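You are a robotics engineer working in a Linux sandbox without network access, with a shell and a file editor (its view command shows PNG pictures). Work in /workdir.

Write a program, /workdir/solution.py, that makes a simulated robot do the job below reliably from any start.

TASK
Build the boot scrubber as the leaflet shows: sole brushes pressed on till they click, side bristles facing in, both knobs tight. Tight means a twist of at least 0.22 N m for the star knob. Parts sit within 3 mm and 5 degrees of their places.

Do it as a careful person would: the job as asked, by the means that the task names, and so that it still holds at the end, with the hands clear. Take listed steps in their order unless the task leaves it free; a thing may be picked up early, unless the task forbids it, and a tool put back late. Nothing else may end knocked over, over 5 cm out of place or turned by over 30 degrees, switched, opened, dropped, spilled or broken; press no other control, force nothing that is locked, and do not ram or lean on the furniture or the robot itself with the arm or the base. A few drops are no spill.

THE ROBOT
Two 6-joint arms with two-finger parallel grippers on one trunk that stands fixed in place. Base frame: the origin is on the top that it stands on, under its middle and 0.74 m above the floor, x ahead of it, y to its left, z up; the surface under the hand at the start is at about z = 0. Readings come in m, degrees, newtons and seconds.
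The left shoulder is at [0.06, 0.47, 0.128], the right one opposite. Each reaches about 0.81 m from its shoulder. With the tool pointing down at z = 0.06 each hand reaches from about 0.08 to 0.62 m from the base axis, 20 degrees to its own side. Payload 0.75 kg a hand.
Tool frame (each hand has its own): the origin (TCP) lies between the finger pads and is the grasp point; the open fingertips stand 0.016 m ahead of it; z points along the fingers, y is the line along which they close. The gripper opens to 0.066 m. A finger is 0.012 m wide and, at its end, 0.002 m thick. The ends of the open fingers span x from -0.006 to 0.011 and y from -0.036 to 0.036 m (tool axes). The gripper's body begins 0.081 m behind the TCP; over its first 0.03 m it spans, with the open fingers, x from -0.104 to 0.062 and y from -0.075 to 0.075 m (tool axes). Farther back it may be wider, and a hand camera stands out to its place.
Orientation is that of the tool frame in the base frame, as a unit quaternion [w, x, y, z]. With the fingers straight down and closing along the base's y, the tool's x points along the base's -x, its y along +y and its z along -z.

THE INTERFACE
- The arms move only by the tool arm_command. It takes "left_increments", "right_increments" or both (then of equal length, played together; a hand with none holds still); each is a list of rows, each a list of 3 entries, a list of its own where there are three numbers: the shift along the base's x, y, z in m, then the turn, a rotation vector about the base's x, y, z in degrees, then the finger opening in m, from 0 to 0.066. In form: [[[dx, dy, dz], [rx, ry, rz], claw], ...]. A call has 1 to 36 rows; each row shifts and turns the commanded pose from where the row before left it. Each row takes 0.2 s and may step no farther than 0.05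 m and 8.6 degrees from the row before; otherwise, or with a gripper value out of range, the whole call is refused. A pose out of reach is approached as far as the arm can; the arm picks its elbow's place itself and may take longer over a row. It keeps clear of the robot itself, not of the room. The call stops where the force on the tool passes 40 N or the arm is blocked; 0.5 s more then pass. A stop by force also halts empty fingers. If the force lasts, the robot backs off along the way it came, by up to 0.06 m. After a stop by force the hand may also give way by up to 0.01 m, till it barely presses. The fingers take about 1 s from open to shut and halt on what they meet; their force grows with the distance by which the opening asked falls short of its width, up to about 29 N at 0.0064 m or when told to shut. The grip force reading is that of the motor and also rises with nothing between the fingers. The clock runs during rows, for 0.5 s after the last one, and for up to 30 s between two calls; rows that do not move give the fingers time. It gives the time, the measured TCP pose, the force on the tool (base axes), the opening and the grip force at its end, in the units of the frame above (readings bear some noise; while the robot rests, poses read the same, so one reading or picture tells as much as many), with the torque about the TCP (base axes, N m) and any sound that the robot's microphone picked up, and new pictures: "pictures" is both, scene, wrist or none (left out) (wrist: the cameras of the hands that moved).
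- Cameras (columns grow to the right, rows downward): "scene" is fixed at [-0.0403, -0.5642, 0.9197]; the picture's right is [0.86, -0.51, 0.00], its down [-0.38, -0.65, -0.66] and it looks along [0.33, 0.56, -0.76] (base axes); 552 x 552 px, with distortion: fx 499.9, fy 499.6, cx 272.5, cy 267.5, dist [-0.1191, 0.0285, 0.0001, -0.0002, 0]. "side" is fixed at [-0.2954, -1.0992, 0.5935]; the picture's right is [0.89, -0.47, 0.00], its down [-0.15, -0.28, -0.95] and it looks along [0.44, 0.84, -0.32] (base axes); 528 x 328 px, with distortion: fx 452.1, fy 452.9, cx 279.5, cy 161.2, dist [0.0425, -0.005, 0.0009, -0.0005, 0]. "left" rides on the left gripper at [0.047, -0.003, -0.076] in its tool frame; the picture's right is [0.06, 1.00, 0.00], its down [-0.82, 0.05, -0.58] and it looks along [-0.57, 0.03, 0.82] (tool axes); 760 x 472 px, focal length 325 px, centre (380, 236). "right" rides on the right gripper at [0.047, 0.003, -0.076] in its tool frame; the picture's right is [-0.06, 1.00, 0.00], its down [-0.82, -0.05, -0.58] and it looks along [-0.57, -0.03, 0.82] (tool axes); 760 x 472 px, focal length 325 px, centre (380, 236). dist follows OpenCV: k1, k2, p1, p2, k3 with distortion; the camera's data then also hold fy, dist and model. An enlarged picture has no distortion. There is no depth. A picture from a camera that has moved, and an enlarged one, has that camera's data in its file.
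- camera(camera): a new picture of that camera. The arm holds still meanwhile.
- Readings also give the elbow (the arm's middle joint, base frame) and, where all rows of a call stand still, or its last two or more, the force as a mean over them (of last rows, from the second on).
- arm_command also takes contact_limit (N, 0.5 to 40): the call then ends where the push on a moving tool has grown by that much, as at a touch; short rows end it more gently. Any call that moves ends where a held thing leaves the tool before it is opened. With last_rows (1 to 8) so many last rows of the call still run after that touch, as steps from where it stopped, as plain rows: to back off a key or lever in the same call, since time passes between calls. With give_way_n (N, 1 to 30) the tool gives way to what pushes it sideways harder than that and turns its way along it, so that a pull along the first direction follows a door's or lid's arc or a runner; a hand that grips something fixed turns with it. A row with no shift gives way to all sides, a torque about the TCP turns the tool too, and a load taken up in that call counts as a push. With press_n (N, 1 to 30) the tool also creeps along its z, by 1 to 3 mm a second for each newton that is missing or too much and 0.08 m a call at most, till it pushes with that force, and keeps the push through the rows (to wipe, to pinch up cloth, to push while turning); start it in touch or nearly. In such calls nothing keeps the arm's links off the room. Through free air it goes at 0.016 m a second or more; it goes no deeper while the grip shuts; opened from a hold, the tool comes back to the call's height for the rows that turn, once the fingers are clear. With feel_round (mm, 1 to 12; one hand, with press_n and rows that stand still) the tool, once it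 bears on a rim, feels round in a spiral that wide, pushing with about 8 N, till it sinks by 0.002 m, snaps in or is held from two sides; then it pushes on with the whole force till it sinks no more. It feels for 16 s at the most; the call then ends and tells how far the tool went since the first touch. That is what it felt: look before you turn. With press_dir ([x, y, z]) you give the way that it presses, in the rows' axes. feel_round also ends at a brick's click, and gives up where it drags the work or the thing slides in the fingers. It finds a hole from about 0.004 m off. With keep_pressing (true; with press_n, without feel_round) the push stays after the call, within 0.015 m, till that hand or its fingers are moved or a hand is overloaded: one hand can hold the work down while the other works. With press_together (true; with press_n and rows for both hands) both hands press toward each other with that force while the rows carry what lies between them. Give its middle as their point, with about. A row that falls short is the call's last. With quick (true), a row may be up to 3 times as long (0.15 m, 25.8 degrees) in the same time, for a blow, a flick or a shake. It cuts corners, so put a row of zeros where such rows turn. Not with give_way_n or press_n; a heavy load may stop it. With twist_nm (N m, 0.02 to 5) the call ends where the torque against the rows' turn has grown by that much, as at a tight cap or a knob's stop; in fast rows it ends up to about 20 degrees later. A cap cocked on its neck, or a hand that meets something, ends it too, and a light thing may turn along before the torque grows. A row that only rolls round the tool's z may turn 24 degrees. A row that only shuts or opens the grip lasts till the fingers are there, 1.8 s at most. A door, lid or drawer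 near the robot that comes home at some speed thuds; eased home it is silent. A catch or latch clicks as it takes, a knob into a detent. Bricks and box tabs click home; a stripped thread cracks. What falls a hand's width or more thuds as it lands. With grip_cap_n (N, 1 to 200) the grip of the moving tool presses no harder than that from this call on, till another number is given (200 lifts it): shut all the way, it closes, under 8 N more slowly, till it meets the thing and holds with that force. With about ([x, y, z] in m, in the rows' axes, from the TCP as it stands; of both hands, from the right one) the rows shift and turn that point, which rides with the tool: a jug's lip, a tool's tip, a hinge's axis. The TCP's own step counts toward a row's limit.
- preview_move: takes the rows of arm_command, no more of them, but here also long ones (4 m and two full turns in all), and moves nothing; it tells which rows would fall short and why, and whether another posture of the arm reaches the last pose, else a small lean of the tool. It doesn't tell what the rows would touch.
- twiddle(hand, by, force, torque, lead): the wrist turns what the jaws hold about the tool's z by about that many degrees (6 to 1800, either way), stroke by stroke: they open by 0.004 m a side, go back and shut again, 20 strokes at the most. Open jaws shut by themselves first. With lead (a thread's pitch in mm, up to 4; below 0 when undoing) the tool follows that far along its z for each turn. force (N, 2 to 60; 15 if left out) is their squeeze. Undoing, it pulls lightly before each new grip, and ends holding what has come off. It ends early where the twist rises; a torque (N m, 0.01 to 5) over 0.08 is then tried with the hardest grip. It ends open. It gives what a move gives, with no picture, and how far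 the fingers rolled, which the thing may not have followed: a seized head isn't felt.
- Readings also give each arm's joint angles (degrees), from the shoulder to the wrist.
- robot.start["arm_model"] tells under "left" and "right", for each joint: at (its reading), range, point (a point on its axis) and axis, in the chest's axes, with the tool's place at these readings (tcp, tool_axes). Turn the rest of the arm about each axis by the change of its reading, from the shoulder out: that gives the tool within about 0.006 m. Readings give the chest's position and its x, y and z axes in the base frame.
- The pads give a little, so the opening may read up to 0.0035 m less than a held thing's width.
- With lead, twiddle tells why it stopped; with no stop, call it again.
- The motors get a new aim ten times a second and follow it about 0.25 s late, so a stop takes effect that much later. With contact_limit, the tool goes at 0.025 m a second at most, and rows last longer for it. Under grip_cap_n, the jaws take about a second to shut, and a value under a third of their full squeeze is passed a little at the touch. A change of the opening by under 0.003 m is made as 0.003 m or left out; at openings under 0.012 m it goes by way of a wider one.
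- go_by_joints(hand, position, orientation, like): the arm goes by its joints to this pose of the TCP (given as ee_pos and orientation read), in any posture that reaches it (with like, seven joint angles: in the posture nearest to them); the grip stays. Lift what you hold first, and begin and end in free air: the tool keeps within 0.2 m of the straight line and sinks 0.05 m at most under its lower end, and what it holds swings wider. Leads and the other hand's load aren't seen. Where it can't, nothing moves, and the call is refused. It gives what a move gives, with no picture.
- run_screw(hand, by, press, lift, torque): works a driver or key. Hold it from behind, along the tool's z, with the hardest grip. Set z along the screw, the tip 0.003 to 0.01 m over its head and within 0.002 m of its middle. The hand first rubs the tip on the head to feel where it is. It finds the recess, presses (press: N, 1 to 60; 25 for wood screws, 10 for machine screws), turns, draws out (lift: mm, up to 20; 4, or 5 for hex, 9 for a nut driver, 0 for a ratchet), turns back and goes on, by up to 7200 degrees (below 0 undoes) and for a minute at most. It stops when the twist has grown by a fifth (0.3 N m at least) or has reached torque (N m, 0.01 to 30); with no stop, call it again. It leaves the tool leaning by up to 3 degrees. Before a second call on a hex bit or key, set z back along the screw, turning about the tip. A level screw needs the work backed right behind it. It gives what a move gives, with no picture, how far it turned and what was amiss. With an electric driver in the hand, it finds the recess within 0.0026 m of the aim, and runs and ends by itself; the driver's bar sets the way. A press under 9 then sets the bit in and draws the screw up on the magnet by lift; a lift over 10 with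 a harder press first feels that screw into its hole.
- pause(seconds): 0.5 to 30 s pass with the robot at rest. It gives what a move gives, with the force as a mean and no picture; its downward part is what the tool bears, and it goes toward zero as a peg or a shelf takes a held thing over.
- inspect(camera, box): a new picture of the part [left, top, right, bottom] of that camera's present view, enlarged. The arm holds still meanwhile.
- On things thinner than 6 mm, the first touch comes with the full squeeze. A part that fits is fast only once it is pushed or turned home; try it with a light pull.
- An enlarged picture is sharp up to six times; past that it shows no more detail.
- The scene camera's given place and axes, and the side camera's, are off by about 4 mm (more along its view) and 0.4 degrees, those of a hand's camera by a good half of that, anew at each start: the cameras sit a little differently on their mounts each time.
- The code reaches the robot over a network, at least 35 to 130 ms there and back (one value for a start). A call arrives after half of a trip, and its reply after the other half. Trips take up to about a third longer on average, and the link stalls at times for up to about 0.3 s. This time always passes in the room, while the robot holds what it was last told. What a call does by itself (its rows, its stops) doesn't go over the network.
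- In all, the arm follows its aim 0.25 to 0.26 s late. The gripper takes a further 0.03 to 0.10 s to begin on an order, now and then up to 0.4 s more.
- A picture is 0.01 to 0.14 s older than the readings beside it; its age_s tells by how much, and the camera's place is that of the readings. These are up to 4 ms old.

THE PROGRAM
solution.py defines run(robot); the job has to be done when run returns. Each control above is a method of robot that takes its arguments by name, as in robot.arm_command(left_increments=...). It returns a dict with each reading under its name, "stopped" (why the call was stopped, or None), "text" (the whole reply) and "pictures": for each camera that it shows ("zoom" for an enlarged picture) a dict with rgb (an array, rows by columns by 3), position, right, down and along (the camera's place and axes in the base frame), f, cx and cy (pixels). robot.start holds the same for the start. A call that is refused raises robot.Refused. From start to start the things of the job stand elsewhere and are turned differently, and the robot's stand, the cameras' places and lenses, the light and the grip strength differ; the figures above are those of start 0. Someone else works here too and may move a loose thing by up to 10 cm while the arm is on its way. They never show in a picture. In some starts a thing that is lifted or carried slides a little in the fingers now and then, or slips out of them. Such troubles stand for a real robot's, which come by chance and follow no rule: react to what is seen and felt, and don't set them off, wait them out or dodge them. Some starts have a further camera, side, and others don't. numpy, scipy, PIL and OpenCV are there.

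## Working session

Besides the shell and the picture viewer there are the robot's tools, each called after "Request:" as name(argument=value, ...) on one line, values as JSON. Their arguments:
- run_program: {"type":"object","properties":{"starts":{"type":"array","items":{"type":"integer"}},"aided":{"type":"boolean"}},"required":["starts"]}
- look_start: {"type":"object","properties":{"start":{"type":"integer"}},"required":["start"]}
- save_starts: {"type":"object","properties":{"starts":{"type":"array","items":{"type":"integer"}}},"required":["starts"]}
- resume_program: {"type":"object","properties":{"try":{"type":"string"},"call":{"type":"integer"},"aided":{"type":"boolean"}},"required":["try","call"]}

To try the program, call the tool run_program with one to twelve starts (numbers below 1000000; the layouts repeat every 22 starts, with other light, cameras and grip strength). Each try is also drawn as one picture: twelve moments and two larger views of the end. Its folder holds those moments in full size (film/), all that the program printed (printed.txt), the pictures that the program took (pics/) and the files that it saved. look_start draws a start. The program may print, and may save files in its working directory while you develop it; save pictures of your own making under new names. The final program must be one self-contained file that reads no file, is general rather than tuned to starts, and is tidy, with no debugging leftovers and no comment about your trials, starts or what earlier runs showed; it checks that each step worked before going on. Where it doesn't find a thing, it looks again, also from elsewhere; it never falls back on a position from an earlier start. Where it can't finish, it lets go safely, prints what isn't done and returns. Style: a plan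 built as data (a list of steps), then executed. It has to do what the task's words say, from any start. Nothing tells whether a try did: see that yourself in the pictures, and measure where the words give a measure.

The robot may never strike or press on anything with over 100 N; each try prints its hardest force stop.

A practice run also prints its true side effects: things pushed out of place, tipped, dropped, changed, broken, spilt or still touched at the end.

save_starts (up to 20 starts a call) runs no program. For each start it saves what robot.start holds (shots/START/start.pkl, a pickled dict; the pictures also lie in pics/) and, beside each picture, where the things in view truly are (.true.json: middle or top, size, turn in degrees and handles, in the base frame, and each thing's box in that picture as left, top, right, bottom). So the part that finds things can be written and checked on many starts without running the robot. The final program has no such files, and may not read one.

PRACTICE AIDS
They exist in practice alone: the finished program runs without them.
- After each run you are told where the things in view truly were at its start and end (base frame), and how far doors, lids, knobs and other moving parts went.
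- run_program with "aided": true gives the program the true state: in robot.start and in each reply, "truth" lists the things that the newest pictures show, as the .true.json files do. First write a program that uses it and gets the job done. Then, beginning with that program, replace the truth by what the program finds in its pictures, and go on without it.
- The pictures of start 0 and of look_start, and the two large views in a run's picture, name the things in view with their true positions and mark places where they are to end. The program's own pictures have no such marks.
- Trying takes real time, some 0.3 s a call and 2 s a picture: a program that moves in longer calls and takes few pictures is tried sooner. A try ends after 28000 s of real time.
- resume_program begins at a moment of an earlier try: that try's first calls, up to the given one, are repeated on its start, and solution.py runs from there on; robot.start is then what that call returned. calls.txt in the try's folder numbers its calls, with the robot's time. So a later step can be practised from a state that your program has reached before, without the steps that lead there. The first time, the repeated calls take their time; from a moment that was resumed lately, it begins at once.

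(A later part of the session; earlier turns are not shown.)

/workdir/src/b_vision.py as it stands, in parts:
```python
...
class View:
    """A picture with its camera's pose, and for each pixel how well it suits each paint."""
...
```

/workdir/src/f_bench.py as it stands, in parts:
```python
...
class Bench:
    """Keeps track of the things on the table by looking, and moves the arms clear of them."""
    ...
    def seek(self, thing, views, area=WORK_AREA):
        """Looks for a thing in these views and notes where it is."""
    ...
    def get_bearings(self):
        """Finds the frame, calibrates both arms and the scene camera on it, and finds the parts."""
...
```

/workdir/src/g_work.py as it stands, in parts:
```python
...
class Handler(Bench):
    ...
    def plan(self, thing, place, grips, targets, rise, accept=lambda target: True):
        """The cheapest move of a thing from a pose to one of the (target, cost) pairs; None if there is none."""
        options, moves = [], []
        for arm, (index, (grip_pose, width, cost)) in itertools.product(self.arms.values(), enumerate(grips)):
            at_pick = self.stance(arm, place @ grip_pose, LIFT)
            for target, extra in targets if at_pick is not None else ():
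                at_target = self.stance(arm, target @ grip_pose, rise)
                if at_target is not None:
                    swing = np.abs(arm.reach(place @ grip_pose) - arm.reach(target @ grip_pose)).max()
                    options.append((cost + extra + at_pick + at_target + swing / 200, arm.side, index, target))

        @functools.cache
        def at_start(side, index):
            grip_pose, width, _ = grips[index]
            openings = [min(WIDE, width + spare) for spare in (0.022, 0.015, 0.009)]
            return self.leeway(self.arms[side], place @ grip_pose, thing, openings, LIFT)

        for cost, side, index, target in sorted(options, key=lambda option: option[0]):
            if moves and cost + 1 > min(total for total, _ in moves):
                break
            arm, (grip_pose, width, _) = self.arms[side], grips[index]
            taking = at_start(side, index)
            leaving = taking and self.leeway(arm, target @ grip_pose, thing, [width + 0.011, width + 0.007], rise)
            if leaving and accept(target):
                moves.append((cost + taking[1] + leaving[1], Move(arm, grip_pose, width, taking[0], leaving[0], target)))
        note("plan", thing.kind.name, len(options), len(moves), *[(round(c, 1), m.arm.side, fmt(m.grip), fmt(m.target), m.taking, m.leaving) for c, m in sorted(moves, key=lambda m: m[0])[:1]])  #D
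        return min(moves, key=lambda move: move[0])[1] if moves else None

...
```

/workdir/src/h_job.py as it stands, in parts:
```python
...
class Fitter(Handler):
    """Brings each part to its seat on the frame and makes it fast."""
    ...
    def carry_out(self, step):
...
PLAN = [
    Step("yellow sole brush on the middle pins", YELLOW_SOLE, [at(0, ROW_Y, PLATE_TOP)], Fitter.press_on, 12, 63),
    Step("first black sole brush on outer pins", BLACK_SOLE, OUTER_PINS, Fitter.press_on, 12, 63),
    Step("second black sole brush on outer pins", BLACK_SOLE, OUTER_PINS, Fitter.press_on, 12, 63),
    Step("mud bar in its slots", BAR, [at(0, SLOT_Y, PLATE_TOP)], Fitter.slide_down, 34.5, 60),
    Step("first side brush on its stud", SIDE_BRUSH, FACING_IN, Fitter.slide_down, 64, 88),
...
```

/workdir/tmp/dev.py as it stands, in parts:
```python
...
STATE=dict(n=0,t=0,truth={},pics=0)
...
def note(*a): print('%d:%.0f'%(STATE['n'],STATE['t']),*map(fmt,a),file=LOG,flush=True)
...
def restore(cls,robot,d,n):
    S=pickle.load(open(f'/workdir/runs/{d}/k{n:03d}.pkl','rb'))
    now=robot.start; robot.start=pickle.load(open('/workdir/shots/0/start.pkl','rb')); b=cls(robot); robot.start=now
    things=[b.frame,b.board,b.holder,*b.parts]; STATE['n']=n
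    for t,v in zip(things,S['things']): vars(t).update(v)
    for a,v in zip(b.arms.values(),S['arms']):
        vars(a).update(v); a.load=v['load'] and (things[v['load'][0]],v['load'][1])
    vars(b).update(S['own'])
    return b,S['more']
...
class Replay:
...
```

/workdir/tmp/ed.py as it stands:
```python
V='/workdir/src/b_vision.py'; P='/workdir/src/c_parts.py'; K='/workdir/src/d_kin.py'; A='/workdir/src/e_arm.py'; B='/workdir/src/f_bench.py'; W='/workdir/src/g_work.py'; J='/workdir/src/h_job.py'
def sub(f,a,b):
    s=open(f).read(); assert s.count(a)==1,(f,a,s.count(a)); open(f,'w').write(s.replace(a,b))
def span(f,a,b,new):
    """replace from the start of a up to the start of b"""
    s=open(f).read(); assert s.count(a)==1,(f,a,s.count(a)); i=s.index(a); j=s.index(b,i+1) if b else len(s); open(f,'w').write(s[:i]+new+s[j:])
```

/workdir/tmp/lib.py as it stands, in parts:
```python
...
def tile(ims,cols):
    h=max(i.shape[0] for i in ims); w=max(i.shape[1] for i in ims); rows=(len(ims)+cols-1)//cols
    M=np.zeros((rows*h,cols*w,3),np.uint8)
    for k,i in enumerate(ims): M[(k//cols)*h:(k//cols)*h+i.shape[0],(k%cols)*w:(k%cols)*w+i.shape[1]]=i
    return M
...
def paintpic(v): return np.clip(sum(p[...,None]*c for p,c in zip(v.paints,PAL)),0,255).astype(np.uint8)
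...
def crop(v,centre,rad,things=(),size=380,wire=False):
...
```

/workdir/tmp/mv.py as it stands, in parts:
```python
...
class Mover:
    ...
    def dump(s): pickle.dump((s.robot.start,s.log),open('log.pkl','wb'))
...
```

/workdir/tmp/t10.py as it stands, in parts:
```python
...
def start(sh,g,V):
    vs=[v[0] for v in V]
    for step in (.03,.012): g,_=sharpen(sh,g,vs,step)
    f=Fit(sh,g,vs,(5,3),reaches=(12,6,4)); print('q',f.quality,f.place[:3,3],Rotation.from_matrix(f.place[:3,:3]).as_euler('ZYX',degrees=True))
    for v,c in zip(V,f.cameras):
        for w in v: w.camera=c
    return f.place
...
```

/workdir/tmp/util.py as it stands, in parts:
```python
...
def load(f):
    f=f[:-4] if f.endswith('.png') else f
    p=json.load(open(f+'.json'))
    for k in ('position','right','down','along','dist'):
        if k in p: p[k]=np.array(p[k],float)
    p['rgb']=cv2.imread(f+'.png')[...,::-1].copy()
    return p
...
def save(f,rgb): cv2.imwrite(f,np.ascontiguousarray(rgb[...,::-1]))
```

```bash
cd /workdir; for d in $(ls -d runs/* | tail -2); do echo $d; grep -v -e cand -e sight $d/dbg.txt | cut -c1-200; done
```

```text
runs/013_start14
2:0 seek frame <323.4 119.1 0.2|y0.4 t0.4>
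13:27 play right [0.06 0.80 0.38 0.31 0.18 0.20] [0.16 0.09 -0.17 -0.48 0.39 0.68]
30:76 play left [0.09 0.95 0.43 0.09 0.24 0.06] [-0.09 0.01 0.23 0.15 -0.19 0.10]
32:81 scene 0.702 0.702 [3.93 -0.99 0.66 -5.05 -3.12 -2.31]
46:105 seek yellow sole brush <303.5 311.0 6.7|y-168.5 t0.1>
46:105 seek side brush <172.4 -116.6 33.3|y-34.6 t2.8>
46:105 seek side brush <345.6 -192.3 31.7|y25.6 t6.3>
46:105 seek black sole brush <362.0 365.4 24.5|y-174.2 t92.6>
46:105 seek black sole brush <298.8 462.9 23.8|y160.5 t97.3>
46:105 seek star knob <492.4 421.2 -2.9|y88.6 t0.3>
46:105 seek star knob <476.9 353.5 10.3|y118.9 t61.8>
46:105 seek mud bar <479.2 92.9 7.8|y2.9 t0.9>
46:105 seek board <329.0 382.9 -0.0|y-168.8 t0.5>
46:105 KEPT 0
47:105 frame 0.705 [0.05 0.10 -0.00 0.00 -0.01 0.00]
49:105 seek black sole brush None
53:134 seek yellow sole brush <304.0 311.4 6.1|y-168.5 t0.8>
53:134 plan yellow sole brush 140 1 (0.2 left <0.0 0.0 41.0|y0.0 t180.0> <349.6 112.5 7.0|y-179.8 t0.0> 0.054 0.043)
55:142 pre <299.3 310.0 11.6|y-168.5 t0.8> (0.813 0.876 0.922) [-4.70 -1.38 5.52 -0.42 -0.01 0.01]
58:147 at grip [0.74 0.56 0.48 -2.54 -1.48 -3.48] [1.00 -0.40 2.50]
59:149 shut 0.0313 0.032 [0.00 -1.10 6.50] [-0.93 0.41 -0.71 0.15 0.06 0.20]
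60:151 lifted 0.0313 [0.10 0.20 -4.00]
63:157 line_up (0.582 0.694) [0.03 -0.51 0.07 -0.06 0.01 -0.01] (0.567 0.94) [-3.74 -0.45 1.52 -0.50 0.14 0.35]
66:163 over [0.03 0.09 15.3 -0.15 0.05 0.33]
67:164 lower 5 [-0.61 -0.40 4.68 -0.15 -0.07 -0.13] [-0.30 -0.40 1.30] 0.0313
68:165 lower 0 [-0.51 -0.50 3.18 -0.15 -0.07 -0.13] [-1.90 2.30 14.2] 0.0313
69:168 press 14 [-0.52 -0.51 3.19 -0.15 -0.18 -0.13] [-1.80 2.00 15.8] ()
70:170 press 24 [-0.53 -0.70 2.08 -0.60 -0.54 -0.24] [-4.50 5.70 23.8] ()
74:178 KEPT 1
75:178 frame 0.69 [0.10 0.14 -0.01 0.01 -0.01 0.00]
77:178 seek black sole brush None
81:190 seek black sole brush <361.7 366.3 24.5|y-174.2 t92.0>
81:190 plan black sole brush 0 0
81:190 stage 0 0
81:190 stage 1 2372
81:190 plan black sole brush 108 3 (3.4 left <0.0 -36.0 41.0|y0.0 t180.0> <349.5 162.6 7.0|y-179.8 t0.0> 0.054 0.043)
81:190 plan black sole brush 5092 1 (2.7 left <-18.0 0.0 22.5|y0.0 t90.0> <320.0 413.0 17.0|y180.0 t32.0> 0.066 0.052)
83:200 pre <363.1 365.9 23.6|y-174.2 t92.3> (0.936 0.827 0.84) [1.41 -0.47 -0.84 -0.32 -0.20 -0.01]
86:206 at grip [-1.40 -0.84 0.11 -0.38 2.79 -7.41] [0.10 0.00 1.10]
87:207 shut 0.0443 0.045 [-0.60 -0.10 7.10] [1.08 -0.60 -1.07 0.01 0.17 0.07]
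88:209 lifted 0.0443 [-0.60 1.00 -3.70]
92:219 set 2 [1.60 -1.36 2.11 -0.09 -0.27 -0.07] [1.80 -1.30 1.60]
93:220 set -2 [1.43 -1.46 -1.51 -0.00 -0.31 0.05] [1.00 -2.10 1.60]
94:221 set -5 [1.78 -1.57 -3.13 0.15 -0.18 -0.41] [1.00 -3.10 7.80]
102:239 seek black sole brush <319.7 373.9 27.2|y177.6 t83.5>
102:239 plan black sole brush 0 0
102:239 stage 0 0
102:239 stage 1 2270
102:239 plan black sole brush 140 5 (3.6 left <0.0 -36.0 41.0|y0.0 t180.0> <349.5 162.6 7.0|y-179.8 t0.0> 0.054 0.043)
102:239 plan black sole brush 140 6 (3.6 left <0.0 -36.0 41.0|y0.0 t180.0> <349.5 162.6 7.0|y-179.8 t0.0> 0.054 0.043)
102:239 plan black sole brush 140 5 (3.5 left <0.0 -36.0 41.0|y0.0 t180.0> <349.5 162.6 7.0|y-179.8 t0.0> 0.054 0.043)
102:239 plan black sole brush 140 4 (3.4 left <0.0 36.0 41.0|y180.0 t180.0> <349.5 162.6 7.0|y-179.8 t0.0> 0.054 0.043)
102:239 plan black sole brush 140 4 (3.4 left <0.0 36.0 41.0|y180.0 t180.0> <349.5 162.6 7.0|y-179.8 t0.0> 0.054 0.043)
102:239 plan black sole brush 112 5 (3.5 left <0.0 -36.0 41.0|y0.0 t180.0> <349.5 162.6 7.0|y-179.8 t0.0> 0.054 0.043)
102:239 plan black sole brush 5235 6 (3.3 left <-18.0 0.0 22.5|y0.0 t90.0> <306.4 389.4 17.0|y-75.0 t32.0> 0.066 0.052)
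104:257 pre <318.9 376.1 29.5|y179.4 t80.0> (0.729 0.532 0.334) [-0.80 2.14 2.28 3.53 -1.28 1.82]
107:262 at grip [-2.41 0.40 0.01 -3.25 2.04 0.68] [-0.10 -0.50 1.20]
108:264 shut 0.0313 0.045 [-0.10 0.60 8.00] [2.32 1.99 -0.24 0.31 0.12 -0.02]
108:264   File "/workdir/tmp/dev.py", line 79, in guarded
    try: f(Rec(robot))
         ~^^^^^^^^^^^^
  File "solution.py", line 6, in job
    keep(b,step=i); b.carry_out(s)
                    ~~~~~~~~~~~^^^
  File "/workdir/src/h_job.py", line 86, in carry_out
    move = self.fetch(thing, seat, step)
  File "/workdir/src/h_job.py", line 20, in fetch
    self.take(thing, move)
    ~~~~~~~~~^^^^^^^^^^^^^
  File "/workdir/src/g_work.py", line 196, in take
    self.check_grip(move)
    ~~~~~~~~~~~~~~~^^^^^^
  File "/workdir/src/g_work.py", line 205, in check_grip
    raise Setback(f"the {arm.load[0].kind.name} isn't held as it should be")
lib.Setback: the black sole brush isn't held as it should be

108:264 real 247 cpu 54.1
runs/013_start5
2:0 seek frame <280.0 107.3 -1.2|y1.1 t0.0>
15:32 play right [0.16 0.82 0.37 0.04 0.27 0.09] [-0.14 -0.16 -0.09 -0.35 0.09 0.10]
32:82 play left [0.07 0.95 0.45 0.15 0.26 0.10] [-0.06 0.27 -0.12 -0.00 0.05 0.30]
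34:87 scene 0.748 0.747 [6.15 4.20 1.63 1.42 1.30 1.35]
48:111 seek yellow sole brush <292.9 294.0 7.1|y179.5 t1.0>
48:111 seek side brush <268.9 -115.4 31.0|y169.7 t0.5>
48:111 seek side brush <252.9 -203.2 32.4|y169.8 t0.4>
48:111 seek black sole brush <291.1 466.5 22.6|y-37.6 t87.6>
48:111 seek black sole brush None
48:111 seek star knob <502.6 497.8 -3.6|y90.4 t0.6>
48:111 seek star knob None
48:111 seek mud bar <480.6 149.2 6.8|y-2.2 t0.8>
48:111 seek board <331.3 358.9 0.4|y-179.7 t0.1>
48:111 KEPT 0
49:111 frame 0.747 [0.02 0.03 -0.00 -0.00 0.00 0.00]
51:111 seek black sole brush None
51:111 seek star knob None
55:144 seek yellow sole brush <290.9 293.9 9.2|y-179.8 t0.6>
55:144 plan yellow sole brush 140 1 (2.3 left <0.0 24.0 41.0|y180.0 t180.0> <302.3 115.1 7.1|y-178.8 t0.0> 0.054 0.043)
57:151 pre <294.4 294.6 11.7|y-179.5 t0.8> (0.777 0.798 0.888) [3.51 0.71 2.47 0.47 -0.00 0.22]
60:156 at grip [-0.56 -0.57 -1.05 0.65 -1.82 -2.80] [1.00 -1.20 1.20]
61:158 shut 0.0313 0.032 [1.60 -1.00 2.40] [-0.84 0.70 -0.55 0.05 -0.02 0.06]
62:160 lifted 0.0313 [0.30 0.20 -2.70]
65:166 line_up (0.506 0.728) [0.43 0.05 0.30 -0.09 -0.25 -0.01] (0.579 0.922) [-2.56 -0.13 1.80 0.82 0.74 0.24]
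68:172 over [1.08 0.42 15.7 0.01 -0.17 -0.15]
69:173 lower 5 [1.05 0.28 9.28 -0.09 -0.19 0.01] [0.00 3.20 10.6] 0.0311
70:178    ! arm_command stopped in row 3 (left hand): it sank and bears again, or is held from two sides; the commanded pose is now the measured one the left tool went since the first touch: [-0.0008,
70:178 felt [0.13 0.41 -0.30 -1.07 -0.74 0.12] [0.10 -0.20 -1.20] 0.0313
71:180 lower 0 [0.28 0.17 -0.18 -0.52 -0.36 0.09] [-4.40 7.10 -5.00] 0.0313
72:182 press 14 [1.01 0.26 -1.73 -0.71 -0.83 0.11] [-7.50 12.6 10.0] (snap)
73:184 press 24 [3.40 0.42 -7.07 -1.02 -1.44 0.17] [-8.50 16.9 20.8] (snap)
76:189    ! arm_command None heard: pop (heard)
78:198 KEPT 1
79:198 frame 0.723 [-0.00 0.07 -0.00 0.00 -0.01 0.00]
81:198 seek black sole brush None
81:198 seek star knob None
85:208 seek black sole brush <288.4 466.2 20.7|y-37.4 t87.4>
85:208 plan black sole brush 0 0
85:208 stage 0 0
85:208 stage 1 2294
85:208 plan black sole brush 140 3 (3.4 left <0.0 -36.0 41.0|y0.0 t180.0> <301.2 165.1 7.1|y-178.8 t0.0> 0.054 0.043)
85:208 plan black sole brush 74 5 (3.5 left <0.0 -36.0 41.0|y0.0 t180.0> <301.2 165.1 7.1|y-178.8 t0.0> 0.054 0.043)
85:208 plan black sole brush 74 5 (3.5 left <0.0 -36.0 41.0|y0.0 t180.0> <301.2 165.1 7.1|y-178.8 t0.0> 0.054 0.043)
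85:208 plan black sole brush 3453 3 (3.5 left <-18.0 0.0 22.5|y0.0 t90.0> <380.0 338.0 17.4|y180.0 t32.0> 0.066 0.052)
88:226 pre <287.0 467.3 21.4|y-37.5 t87.5> (0.948 0.701 0.942) [-1.42 1.07 0.73 0.41 0.29 -0.04]
91:232 at grip [1.98 -1.20 0.90 0.02 2.04 -4.07] [-0.50 0.90 1.90]
92:234 shut 0.0441 0.045 [-1.60 1.30 9.40] [2.32 -0.79 -1.23 -0.10 -0.18 0.25]
93:236 lifted 0.0441 [0.00 -0.80 -2.50]
97:248 set 2 [4.99 3.24 18.4 0.92 -0.43 -0.77] [-1.90 6.60 28.6]
104:261 seek black sole brush <380.8 350.7 24.1|y-176.6 t92.2>
104:261 plan black sole brush 0 0
104:261 stage 0 0
104:261 stage 1 2256
104:261 plan black sole brush 140 6 (3.6 left <0.0 36.0 41.0|y180.0 t180.0> <301.2 165.1 7.1|y1.2 t0.0> 0.054 0.043)
104:261 plan black sole brush 140 4 (3.4 left <0.0 -36.0 41.0|y0.0 t180.0> <301.2 165.1 7.1|y-178.8 t0.0> 0.054 0.043)
104:261 plan black sole brush 84 5 (3.5 left <0.0 36.0 41.0|y180.0 t180.0> <301.2 165.1 7.1|y1.2 t0.0> 0.054 0.043)
104:261 plan black sole brush 3237 3 (3.2 left <-18.0 0.0 22.5|y0.0 t90.0> <377.0 367.0 17.4|y-45.0 t32.0> 0.066 0.052)
106:271 pre <380.8 350.9 24.1|y-176.6 t91.9> (0.93 0.823 0.85) [0.04 0.20 -0.07 0.31 -0.00 0.02]
109:277 at grip [-2.03 -0.60 0.26 0.04 3.78 -2.30] [0.10 -0.40 1.40]
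110:278 shut 0.0441 0.045 [-1.80 -0.60 2.20] [1.27 -0.47 -1.93 -0.11 0.09 0.14]
111:280 lifted 0.0441 [-0.30 0.10 -3.60]
115:294 set 2 [1.55 -2.95 12.9 -0.70 -0.08 0.44] [-1.30 -3.00 19.8]
122:308 seek black sole brush <383.2 372.3 2.1|y143.5 t0.4>
122:308 plan black sole brush 140 5 (3.6 left <0.0 -36.0 41.0|y0.0 t180.0> <301.2 165.1 7.1|y-178.8 t0.0> 0.054 0.043)
124:318 pre <382.2 372.9 3.1|y143.5 t1.3> (0.892 0.399 0.825) [-0.98 0.60 1.08 -1.41 0.02 0.03]
127:324 at grip [-0.29 0.68 0.39 -2.86 -3.73 2.08] [0.60 0.30 1.70]
128:326 shut 0.0311 0.032 [-1.50 0.00 3.80] [0.34 -0.24 -1.98 0.08 -0.04 0.25]
129:328 lifted 0.0311 [-0.50 -0.40 -2.70]
132:334 line_up (0.616 0.705) [-1.48 1.67 0.06 0.27 0.09 0.02] (0.72 0.758) [-1.32 0.70 -6.55 -1.73 0.49 -0.10]
135:340 over [0.33 -0.02 16.0 -0.14 0.15 0.04]
136:341 lower 5 [0.20 0.40 5.92 -0.11 0.12 -0.01] [1.00 -2.10 1.00] 0.0311
137:343 lower 0 [0.45 -0.15 1.54 -0.10 0.11 0.02] [-0.20 1.40 6.20] 0.0311
138:345 press 14 [0.77 -0.20 0.72 -0.20 -0.13 0.03] [-2.20 3.60 11.2] ()
139:347 press 24 [0.90 -0.46 0.01 -0.41 -0.37 0.05] [-5.90 5.80 21.2] ()
143:355 KEPT 2
144:355 frame 0.719 [-0.02 -0.13 0.00 -0.01 0.01 -0.00]
146:355 seek black sole brush <289.1 292.7 2.6|y179.8 t0.0>
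146:355 seek star knob None
150:366 seek black sole brush <290.3 333.9 24.5|y-0.5 t93.6>
150:366 plan black sole brush 0 0
150:366 stage 0 0
150:366 stage 1 2875
150:366 plan black sole brush 140 6 (3.6 left <0.0 36.0 41.0|y180.0 t180.0> <303.3 65.0 7.1|y1.2 t0.0> 0.054 0.043)
150:366 plan black sole brush 140 7 (3.7 left <0.0 36.0 41.0|y180.0 t180.0> <303.3 65.0 7.1|y1.2 t0.0> 0.054 0.043)
150:366 plan black sole brush 140 6 (3.7 left <0.0 36.0 41.0|y180.0 t180.0> <303.3 65.0 7.1|y1.2 t0.0> 0.054 0.043)
150:366 plan black sole brush 140 4 (3.5 left <0.0 -36.0 41.0|y0.0 t180.0> <303.3 65.0 7.1|y-178.8 t0.0> 0.054 0.043)
150:366 plan black sole brush 140 6 (3.6 left <0.0 -36.0 41.0|y0.0 t180.0> <303.3 65.0 7.1|y-178.8 t0.0> 0.054 0.043)
150:366 plan black sole brush 140 6 (3.6 left <0.0 -36.0 41.0|y0.0 t180.0> <303.3 65.0 7.1|y-178.8 t0.0> 0.054 0.043)
150:366 plan black sole brush 80 5 (3.6 left <0.0 -36.0 41.0|y0.0 t180.0> <303.3 65.0 7.1|y-178.8 t0.0> 0.054 0.043)
150:366 plan black sole brush 140 6 (3.6 left <0.0 36.0 41.0|y180.0 t180.0> <303.3 65.0 7.1|y1.2 t0.0> 0.054 0.043)
150:366 plan black sole brush 140 6 (3.6 left <0.0 36.0 41.0|y180.0 t180.0> <303.3 65.0 7.1|y1.2 t0.0> 0.054 0.043)
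150:366 plan black sole brush 86 5 (3.5 left <0.0 36.0 41.0|y180.0 t180.0> <303.3 65.0 7.1|y1.2 t0.0> 0.054 0.043)
150:366 plan black sole brush 140 7 (3.7 left <0.0 36.0 41.0|y180.0 t180.0> <303.3 65.0 7.1|y1.2 t0.0> 0.054 0.043)
150:366 plan black sole brush 140 6 (3.7 left <0.0 36.0 41.0|y180.0 t180.0> <303.3 65.0 7.1|y1.2 t0.0> 0.054 0.043)
150:366 plan black sole brush 140 6 (3.7 left <0.0 36.0 41.0|y180.0 t180.0> <303.3 65.0 7.1|y1.2 t0.0> 0.054 0.043)
150:366 plan black sole brush 140 4 (3.4 left <0.0 -36.0 41.0|y0.0 t180.0> <303.3 65.0 7.1|y-178.8 t0.0> 0.054 0.043)
150:366 plan black sole brush 108 5 (3.6 left <0.0 36.0 41.0|y180.0 t180.0> <303.3 65.0 7.1|y1.2 t0.0> 0.054 0.043)
150:366 plan black sole brush 140 6 (3.6 left <0.0 36.0 41.0|y180.0 t180.0> <303.3 65.0 7.1|y1.2 t0.0> 0.054 0.043)
150:366 plan black sole brush 88 5 (3.6 left <0.0 36.0 41.0|y180.0 t180.0> <303.3 65.0 7.1|y1.2 t0.0> 0.054 0.043)
150:366 plan black sole brush 140 6 (3.6 left <0.0 36.0 41.0|y180.0 t180.0> <303.3 65.0 7.1|y1.2 t0.0> 0.054 0.043)
150:366 plan black sole brush 140 3 (3.4 left <0.0 -36.0 41.0|y0.0 t180.0> <303.3 65.0 7.1|y-178.8 t0.0> 0.054 0.043)
150:366 plan black sole brush 140 6 (3.7 left <0.0 36.0 41.0|y180.0 t180.0> <303.3 65.0 7.1|y1.2 t0.0> 0.054 0.043)
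150:366 plan black sole brush 140 6 (3.5 left <0.0 36.0 41.0|y180.0 t180.0> <303.3 65.0 7.1|y-178.8 t0.0> 0.054 0.043)
150:366 plan black sole brush 140 6 (3.6 left <0.0 -36.0 41.0|y0.0 t180.0> <303.3 65.0 7.1|y-178.8 t0.0> 0.054 0.043)
150:366 plan black sole brush 140 4 (3.5 left <0.0 -36.0 41.0|y0.0 t180.0> <303.3 65.0 7.1|y-178.8 t0.0> 0.054 0.043)
150:366 plan black sole brush 140 6 (3.6 left <0.0 -36.0 41.0|y0.0 t180.0> <303.3 65.0 7.1|y-178.8 t0.0> 0.054 0.043)
150:366 plan black sole brush 140 6 (3.6 left <0.0 -36.0 41.0|y0.0 t180.0> <303.3 65.0 7.1|y-178.8 t0.0> 0.054 0.043)
150:366 plan black sole brush 140 6 (3.6 left <0.0 -36.0 41.0|y0.0 t180.0> <303.3 65.0 7.1|y-178.8 t0.0> 0.054 0.043)
150:366 plan black sole brush 140 6 (3.6 left <0.0 -36.0 41.0|y0.0 t180.0> <303.3 65.0 7.1|y-178.8 t0.0> 0.054 0.043)
150:366 plan black sole brush 80 5 (3.6 left <0.0 -36.0 41.0|y0.0 t180.0> <303.3 65.0 7.1|y-178.8 t0.0> 0.054 0.043)
150:366 plan black sole brush 140 5 (3.6 left <0.0 -36.0 41.0|y0.0 t180.0> <303.3 65.0 7.1|y-178.8 t0.0> 0.054 0.043)
150:366 plan black sole brush 140 6 (3.6 left <0.0 36.0 41.0|y180.0 t180.0> <303.3 65.0 7.1|y1.2 t0.0> 0.054 0.043)
150:366 plan black sole brush 140 6 (3.6 left <0.0 -36.0 41.0|y0.0 t180.0> <303.3 65.0 7.1|y-178.8 t0.0> 0.054 0.043)
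150:366 plan black sole brush 86 5 (3.5 left <0.0 36.0 41.0|y180.0 t180.0> <303.3 65.0 7.1|y1.2 t0.0> 0.054 0.043)
150:366 plan black sole brush 5005 32 (4.1 left <-18.0 0.0 22.5|y0.0 t90.0> <362.0 367.0 17.4|y-45.0 t32.0> 0.066 0.052)
152:404 pre <291.2 334.3 24.5|y-0.4 t93.5> (0.947 0.912 0.428) [0.93 0.41 0.00 -0.12 -0.41 0.08]
155:410 at grip [-0.64 -0.11 -0.62 0.87 -1.90 5.43] [0.80 -0.50 1.20]
156:411 shut 0.0441 0.045 [0.40 -0.30 5.40] [0.64 0.13 0.23 -0.05 0.02 -0.08]
157:414 lifted 0.0441 [-0.70 -0.10 -2.90]
158:416    ! arm_command stopped in row 5 (left hand): the held thing left the tool; the commanded pose is now the measured one heard: thud | stopped in row 5 (left hand): the held thing left the tool
158:416 e "/workdir/src/h_job.py", line 86, in carry_out
    move = self.fetch(thing, seat, step)
  File "/workdir/src/h_job.py", line 21, in fetch
    self.set_down(move)
    ~~~~~~~~~~~~~^^^^^^
  File "/workdir/src/g_work.py", line 139, in set_down
    self.travel(arm, arm.reach(raised(tool, 0.04)))
    ~~~~~~~~~~~^^^^^^^^^^^^^^^^^^^^^^^^^^^^^^^^^^^^
  File "/workdir/src/f_bench.py", line 269, in travel
    arm.run(way)
    ~~~~~~~^^^^^
  File "/workdir/src/e_arm.py", line 146, in run
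    raise Setback(f"the {self.side} arm was stopped: {reply['stopped']}")
lib.Setback: the left arm was stopped: stopped in row 5 (left hand): the held thing left the tool; the commanded pose is now the measured one

158:416 real 402 cpu 104
```

```bash
cd /workdir; cat >> tmp/dev.py <<'E'
# ---- record views and searches for offline regression
REC=dict(f=open('seeks.pkl','wb') if '/runs/' in os.getcwd() else None)
def put(x):
    if REC['f']: pickle.dump(x,REC['f']); REC['f'].flush()
_init=View.__init__
def _vinit(self,picture,camera,white,slack): _init(self,picture,camera,white,slack); self.white=white; self.n=STATE['n']
View.__init__=_vinit
_masked=Bench.masked
def _m(self,view,margin):
    v=_masked(self,view,margin); put(('view',v.n,dict(png=cv2.imencode('.png',v.rgb,[16,1])[1],f=v.f,cx=v.centre[0]+.5,cy=v.centre[1]+.5,camera=v.camera,blind=np.packbits(v.blind>.5),slack=v.slack,white=v.white))); return v
Bench.masked=_m
def allthings(b): return [b.frame,b.board,b.holder,*b.parts]
_seek=Bench.seek
def _s(self,thing,views,*a):
    before=[(t.place,t.seat) for t in allthings(self)]; r=_seek(self,thing,views,*a)
    put(('seek',STATE['n'],dict(thing=allthings(self).index(thing),views=[v.n for v in views],args=a,before=before,after=thing.place))); return r
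Bench.seek=_s
class Seeks:
    def __init__(s,d):
        s.raw={}; s.seeks=[]; s.cache={}
        with open(f'/workdir/runs/{d}/seeks.pkl','rb') as f:
            while True:
                try: k,n,x=pickle.load(f)
                except EOFError: break
                if k=='view': s.raw[n]=x
                else: s.seeks.append({**x,'n':n})
    def view(s,n):
        if n not in s.cache:
            d=s.raw[n]; rgb=cv2.imdecode(d['png'],1); v=View({**d,'rgb':rgb},d['camera'],d['white'],d['slack']); v.n=n
            v.blind=np.unpackbits(d['blind'])[:rgb.size//3].reshape(rgb.shape[:2]).astype(np.float32); s.cache[n]=v
        return s.cache[n]
    def bench(s,k):
        class R: start=pickle.load(open('/workdir/shots/0/start.pkl','rb'))
        b=Fitter(R)
        for t,(p,seat) in zip(allthings(b),k['before']): t.place,t.seat=p,seat
        return b,allthings(b)[k['thing']],[s.view(n) for n in k['views']]
E
python3 - <<'E'
import sys; sys.path.insert(0,'/workdir/tmp')
from ed import *
sub(W,"""        note("plan", thing""","""        if rise == 0.04 or sys._getframe(1).f_code.co_name != "leads_on": note("plan", thing""")
E
cat > tmp/rr.py <<'E'
import sys; sys.path.insert(0,'/workdir/tmp')
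from dev import *
import dev,io
d=sys.argv[1]; dev.LOG=io.StringIO(); dev.REC['f']=open(f'/workdir/runs/{d}/seeks.pkl','wb')
b=Fitter(Replay('/workdir/runs/'+d))
try:
    b.get_bearings()
    for s in PLAN: b.carry_out(s)
except (End,Setback) as e: print(STATE['n'],e)
E
python3 tmp/rr.py 013_start5 & python3 tmp/rr.py 013_start14; wait
cat > tmp/t20.py <<'E'
import sys; sys.path.insert(0,'/workdir/tmp')
from dev import *
S=Seeks('013_start5'); k=[k for k in S.seeks if k['thing']==7][0]; b,t,vs=S.bench(k); print(k['views'])
c=np.array([.33,.38,.03]); ims=[]
for v in (vs[0],vs[1],vs[5]):
    ims.append(crop(v,c,.15,[],400)); w=copy.copy(v); w.rgb=paintpic(v); ims.append(crop(w,c,.15,[],400))
S=Seeks('013_start14'); k=S.seeks[-1]; b2,t2,v2=S.bench(k); c=t2.middle
for v in v2:
    ims.append(crop(v,c,.1,[(t2.kind.shape,k['after'])],400))
save('tmp/a.jpg',tile(ims,4))
b.seek(t,vs); b.seek(b.parts[6],vs); b2.seek(t2,v2,*k['args'])
E
python3 tmp/t20.py
```

```text
108 the black sole brush isn't held as it should be
158 the left arm was stopped: stopped in row 5 (left hand): the held thing left the tool; the commanded pose is now the measured one
[36, 38, 40, 43, 45, 47, 48]
0:0   cand black sole brush 180 <290.2 367.1 -1.6|y-180.0 t0.1> 0.244 0.571 2.48 -0.0833 0 0 0
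0:0   cand black sole brush 360 <299.7 402.6 20.1|y0.6 t78.6> 0.29 0.572 2.36 0.141 0 0 6.4
0:0   cand black sole brush 360 <710.7 346.2 20.8|y-138.1 t92.5> 0.0694 0.779 0.755 0.232 0 0 0
0:0 seek black sole brush None
0:0   cand star knob 60 <502.6 497.8 -3.6|y90.4 t0.6> 0.81 0.792 3.85 0.788 0.999 2 1.09
0:0   cand star knob 60 <687.7 372.0 4.8|y87.6 t1.0> 0.188 0.923 0.904 1.04 0 0 0
0:0   cand star knob 60 <342.2 374.9 6.8|y102.9 t4.1> 0.15 0.652 2.66 0.382 0 0 0
0:0   cand star knob 60 <503.1 501.5 30.3|y-93.0 t176.2> 0.463 0.771 3.92 0.722 0.643 2.96 0
0:0   cand star knob 60 <336.0 404.1 33.6|y-73.0 t175.6> 0.172 0.862 0.781 0.648 0 0 0
0:0   cand star knob 60 <686.0 365.0 32.1|y-69.0 t178.5> 0.164 0.807 0.913 0.723 1 0.729 0
0:0   cand star knob 360 <518.9 506.6 5.8|y29.9 t61.9> 0.523 0.789 3.8 0.777 0 0 0.595
0:0   cand star knob 360 <487.9 490.2 8.7|y-152.6 t66.2> 0.331 0.807 3.56 0.78 0.769 2.2 0
0:0   cand star knob 360 <514.1 489.6 8.1|y-42.2 t59.1> 0.411 0.767 3.85 0.686 1 1.34 1.97
0:0 seek star knob <502.6 497.8 -3.6|y90.4 t0.6>
0:0   cand black sole brush 180 <321.6 407.0 1.8|y179.4 t0.2> 0.437 0.722 1.99 0.389 0 0 0
0:0   cand black sole brush 360 <319.7 373.9 27.2|y177.6 t83.5> 0.384 0.827 1.69 0.546 0 0 1.53
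0:0   cand black sole brush 360 <318.9 439.7 23.0|y4.6 t78.1> 0.341 0.743 1.71 0.403 0 0 7.61
0:0   cand black sole brush 360 <288.2 438.1 20.7|y10.4 t88.3> 0.245 0.586 1.65 0.111 0 0 0
0:0 seek black sole brush <319.7 373.9 27.2|y177.6 t83.5>
```

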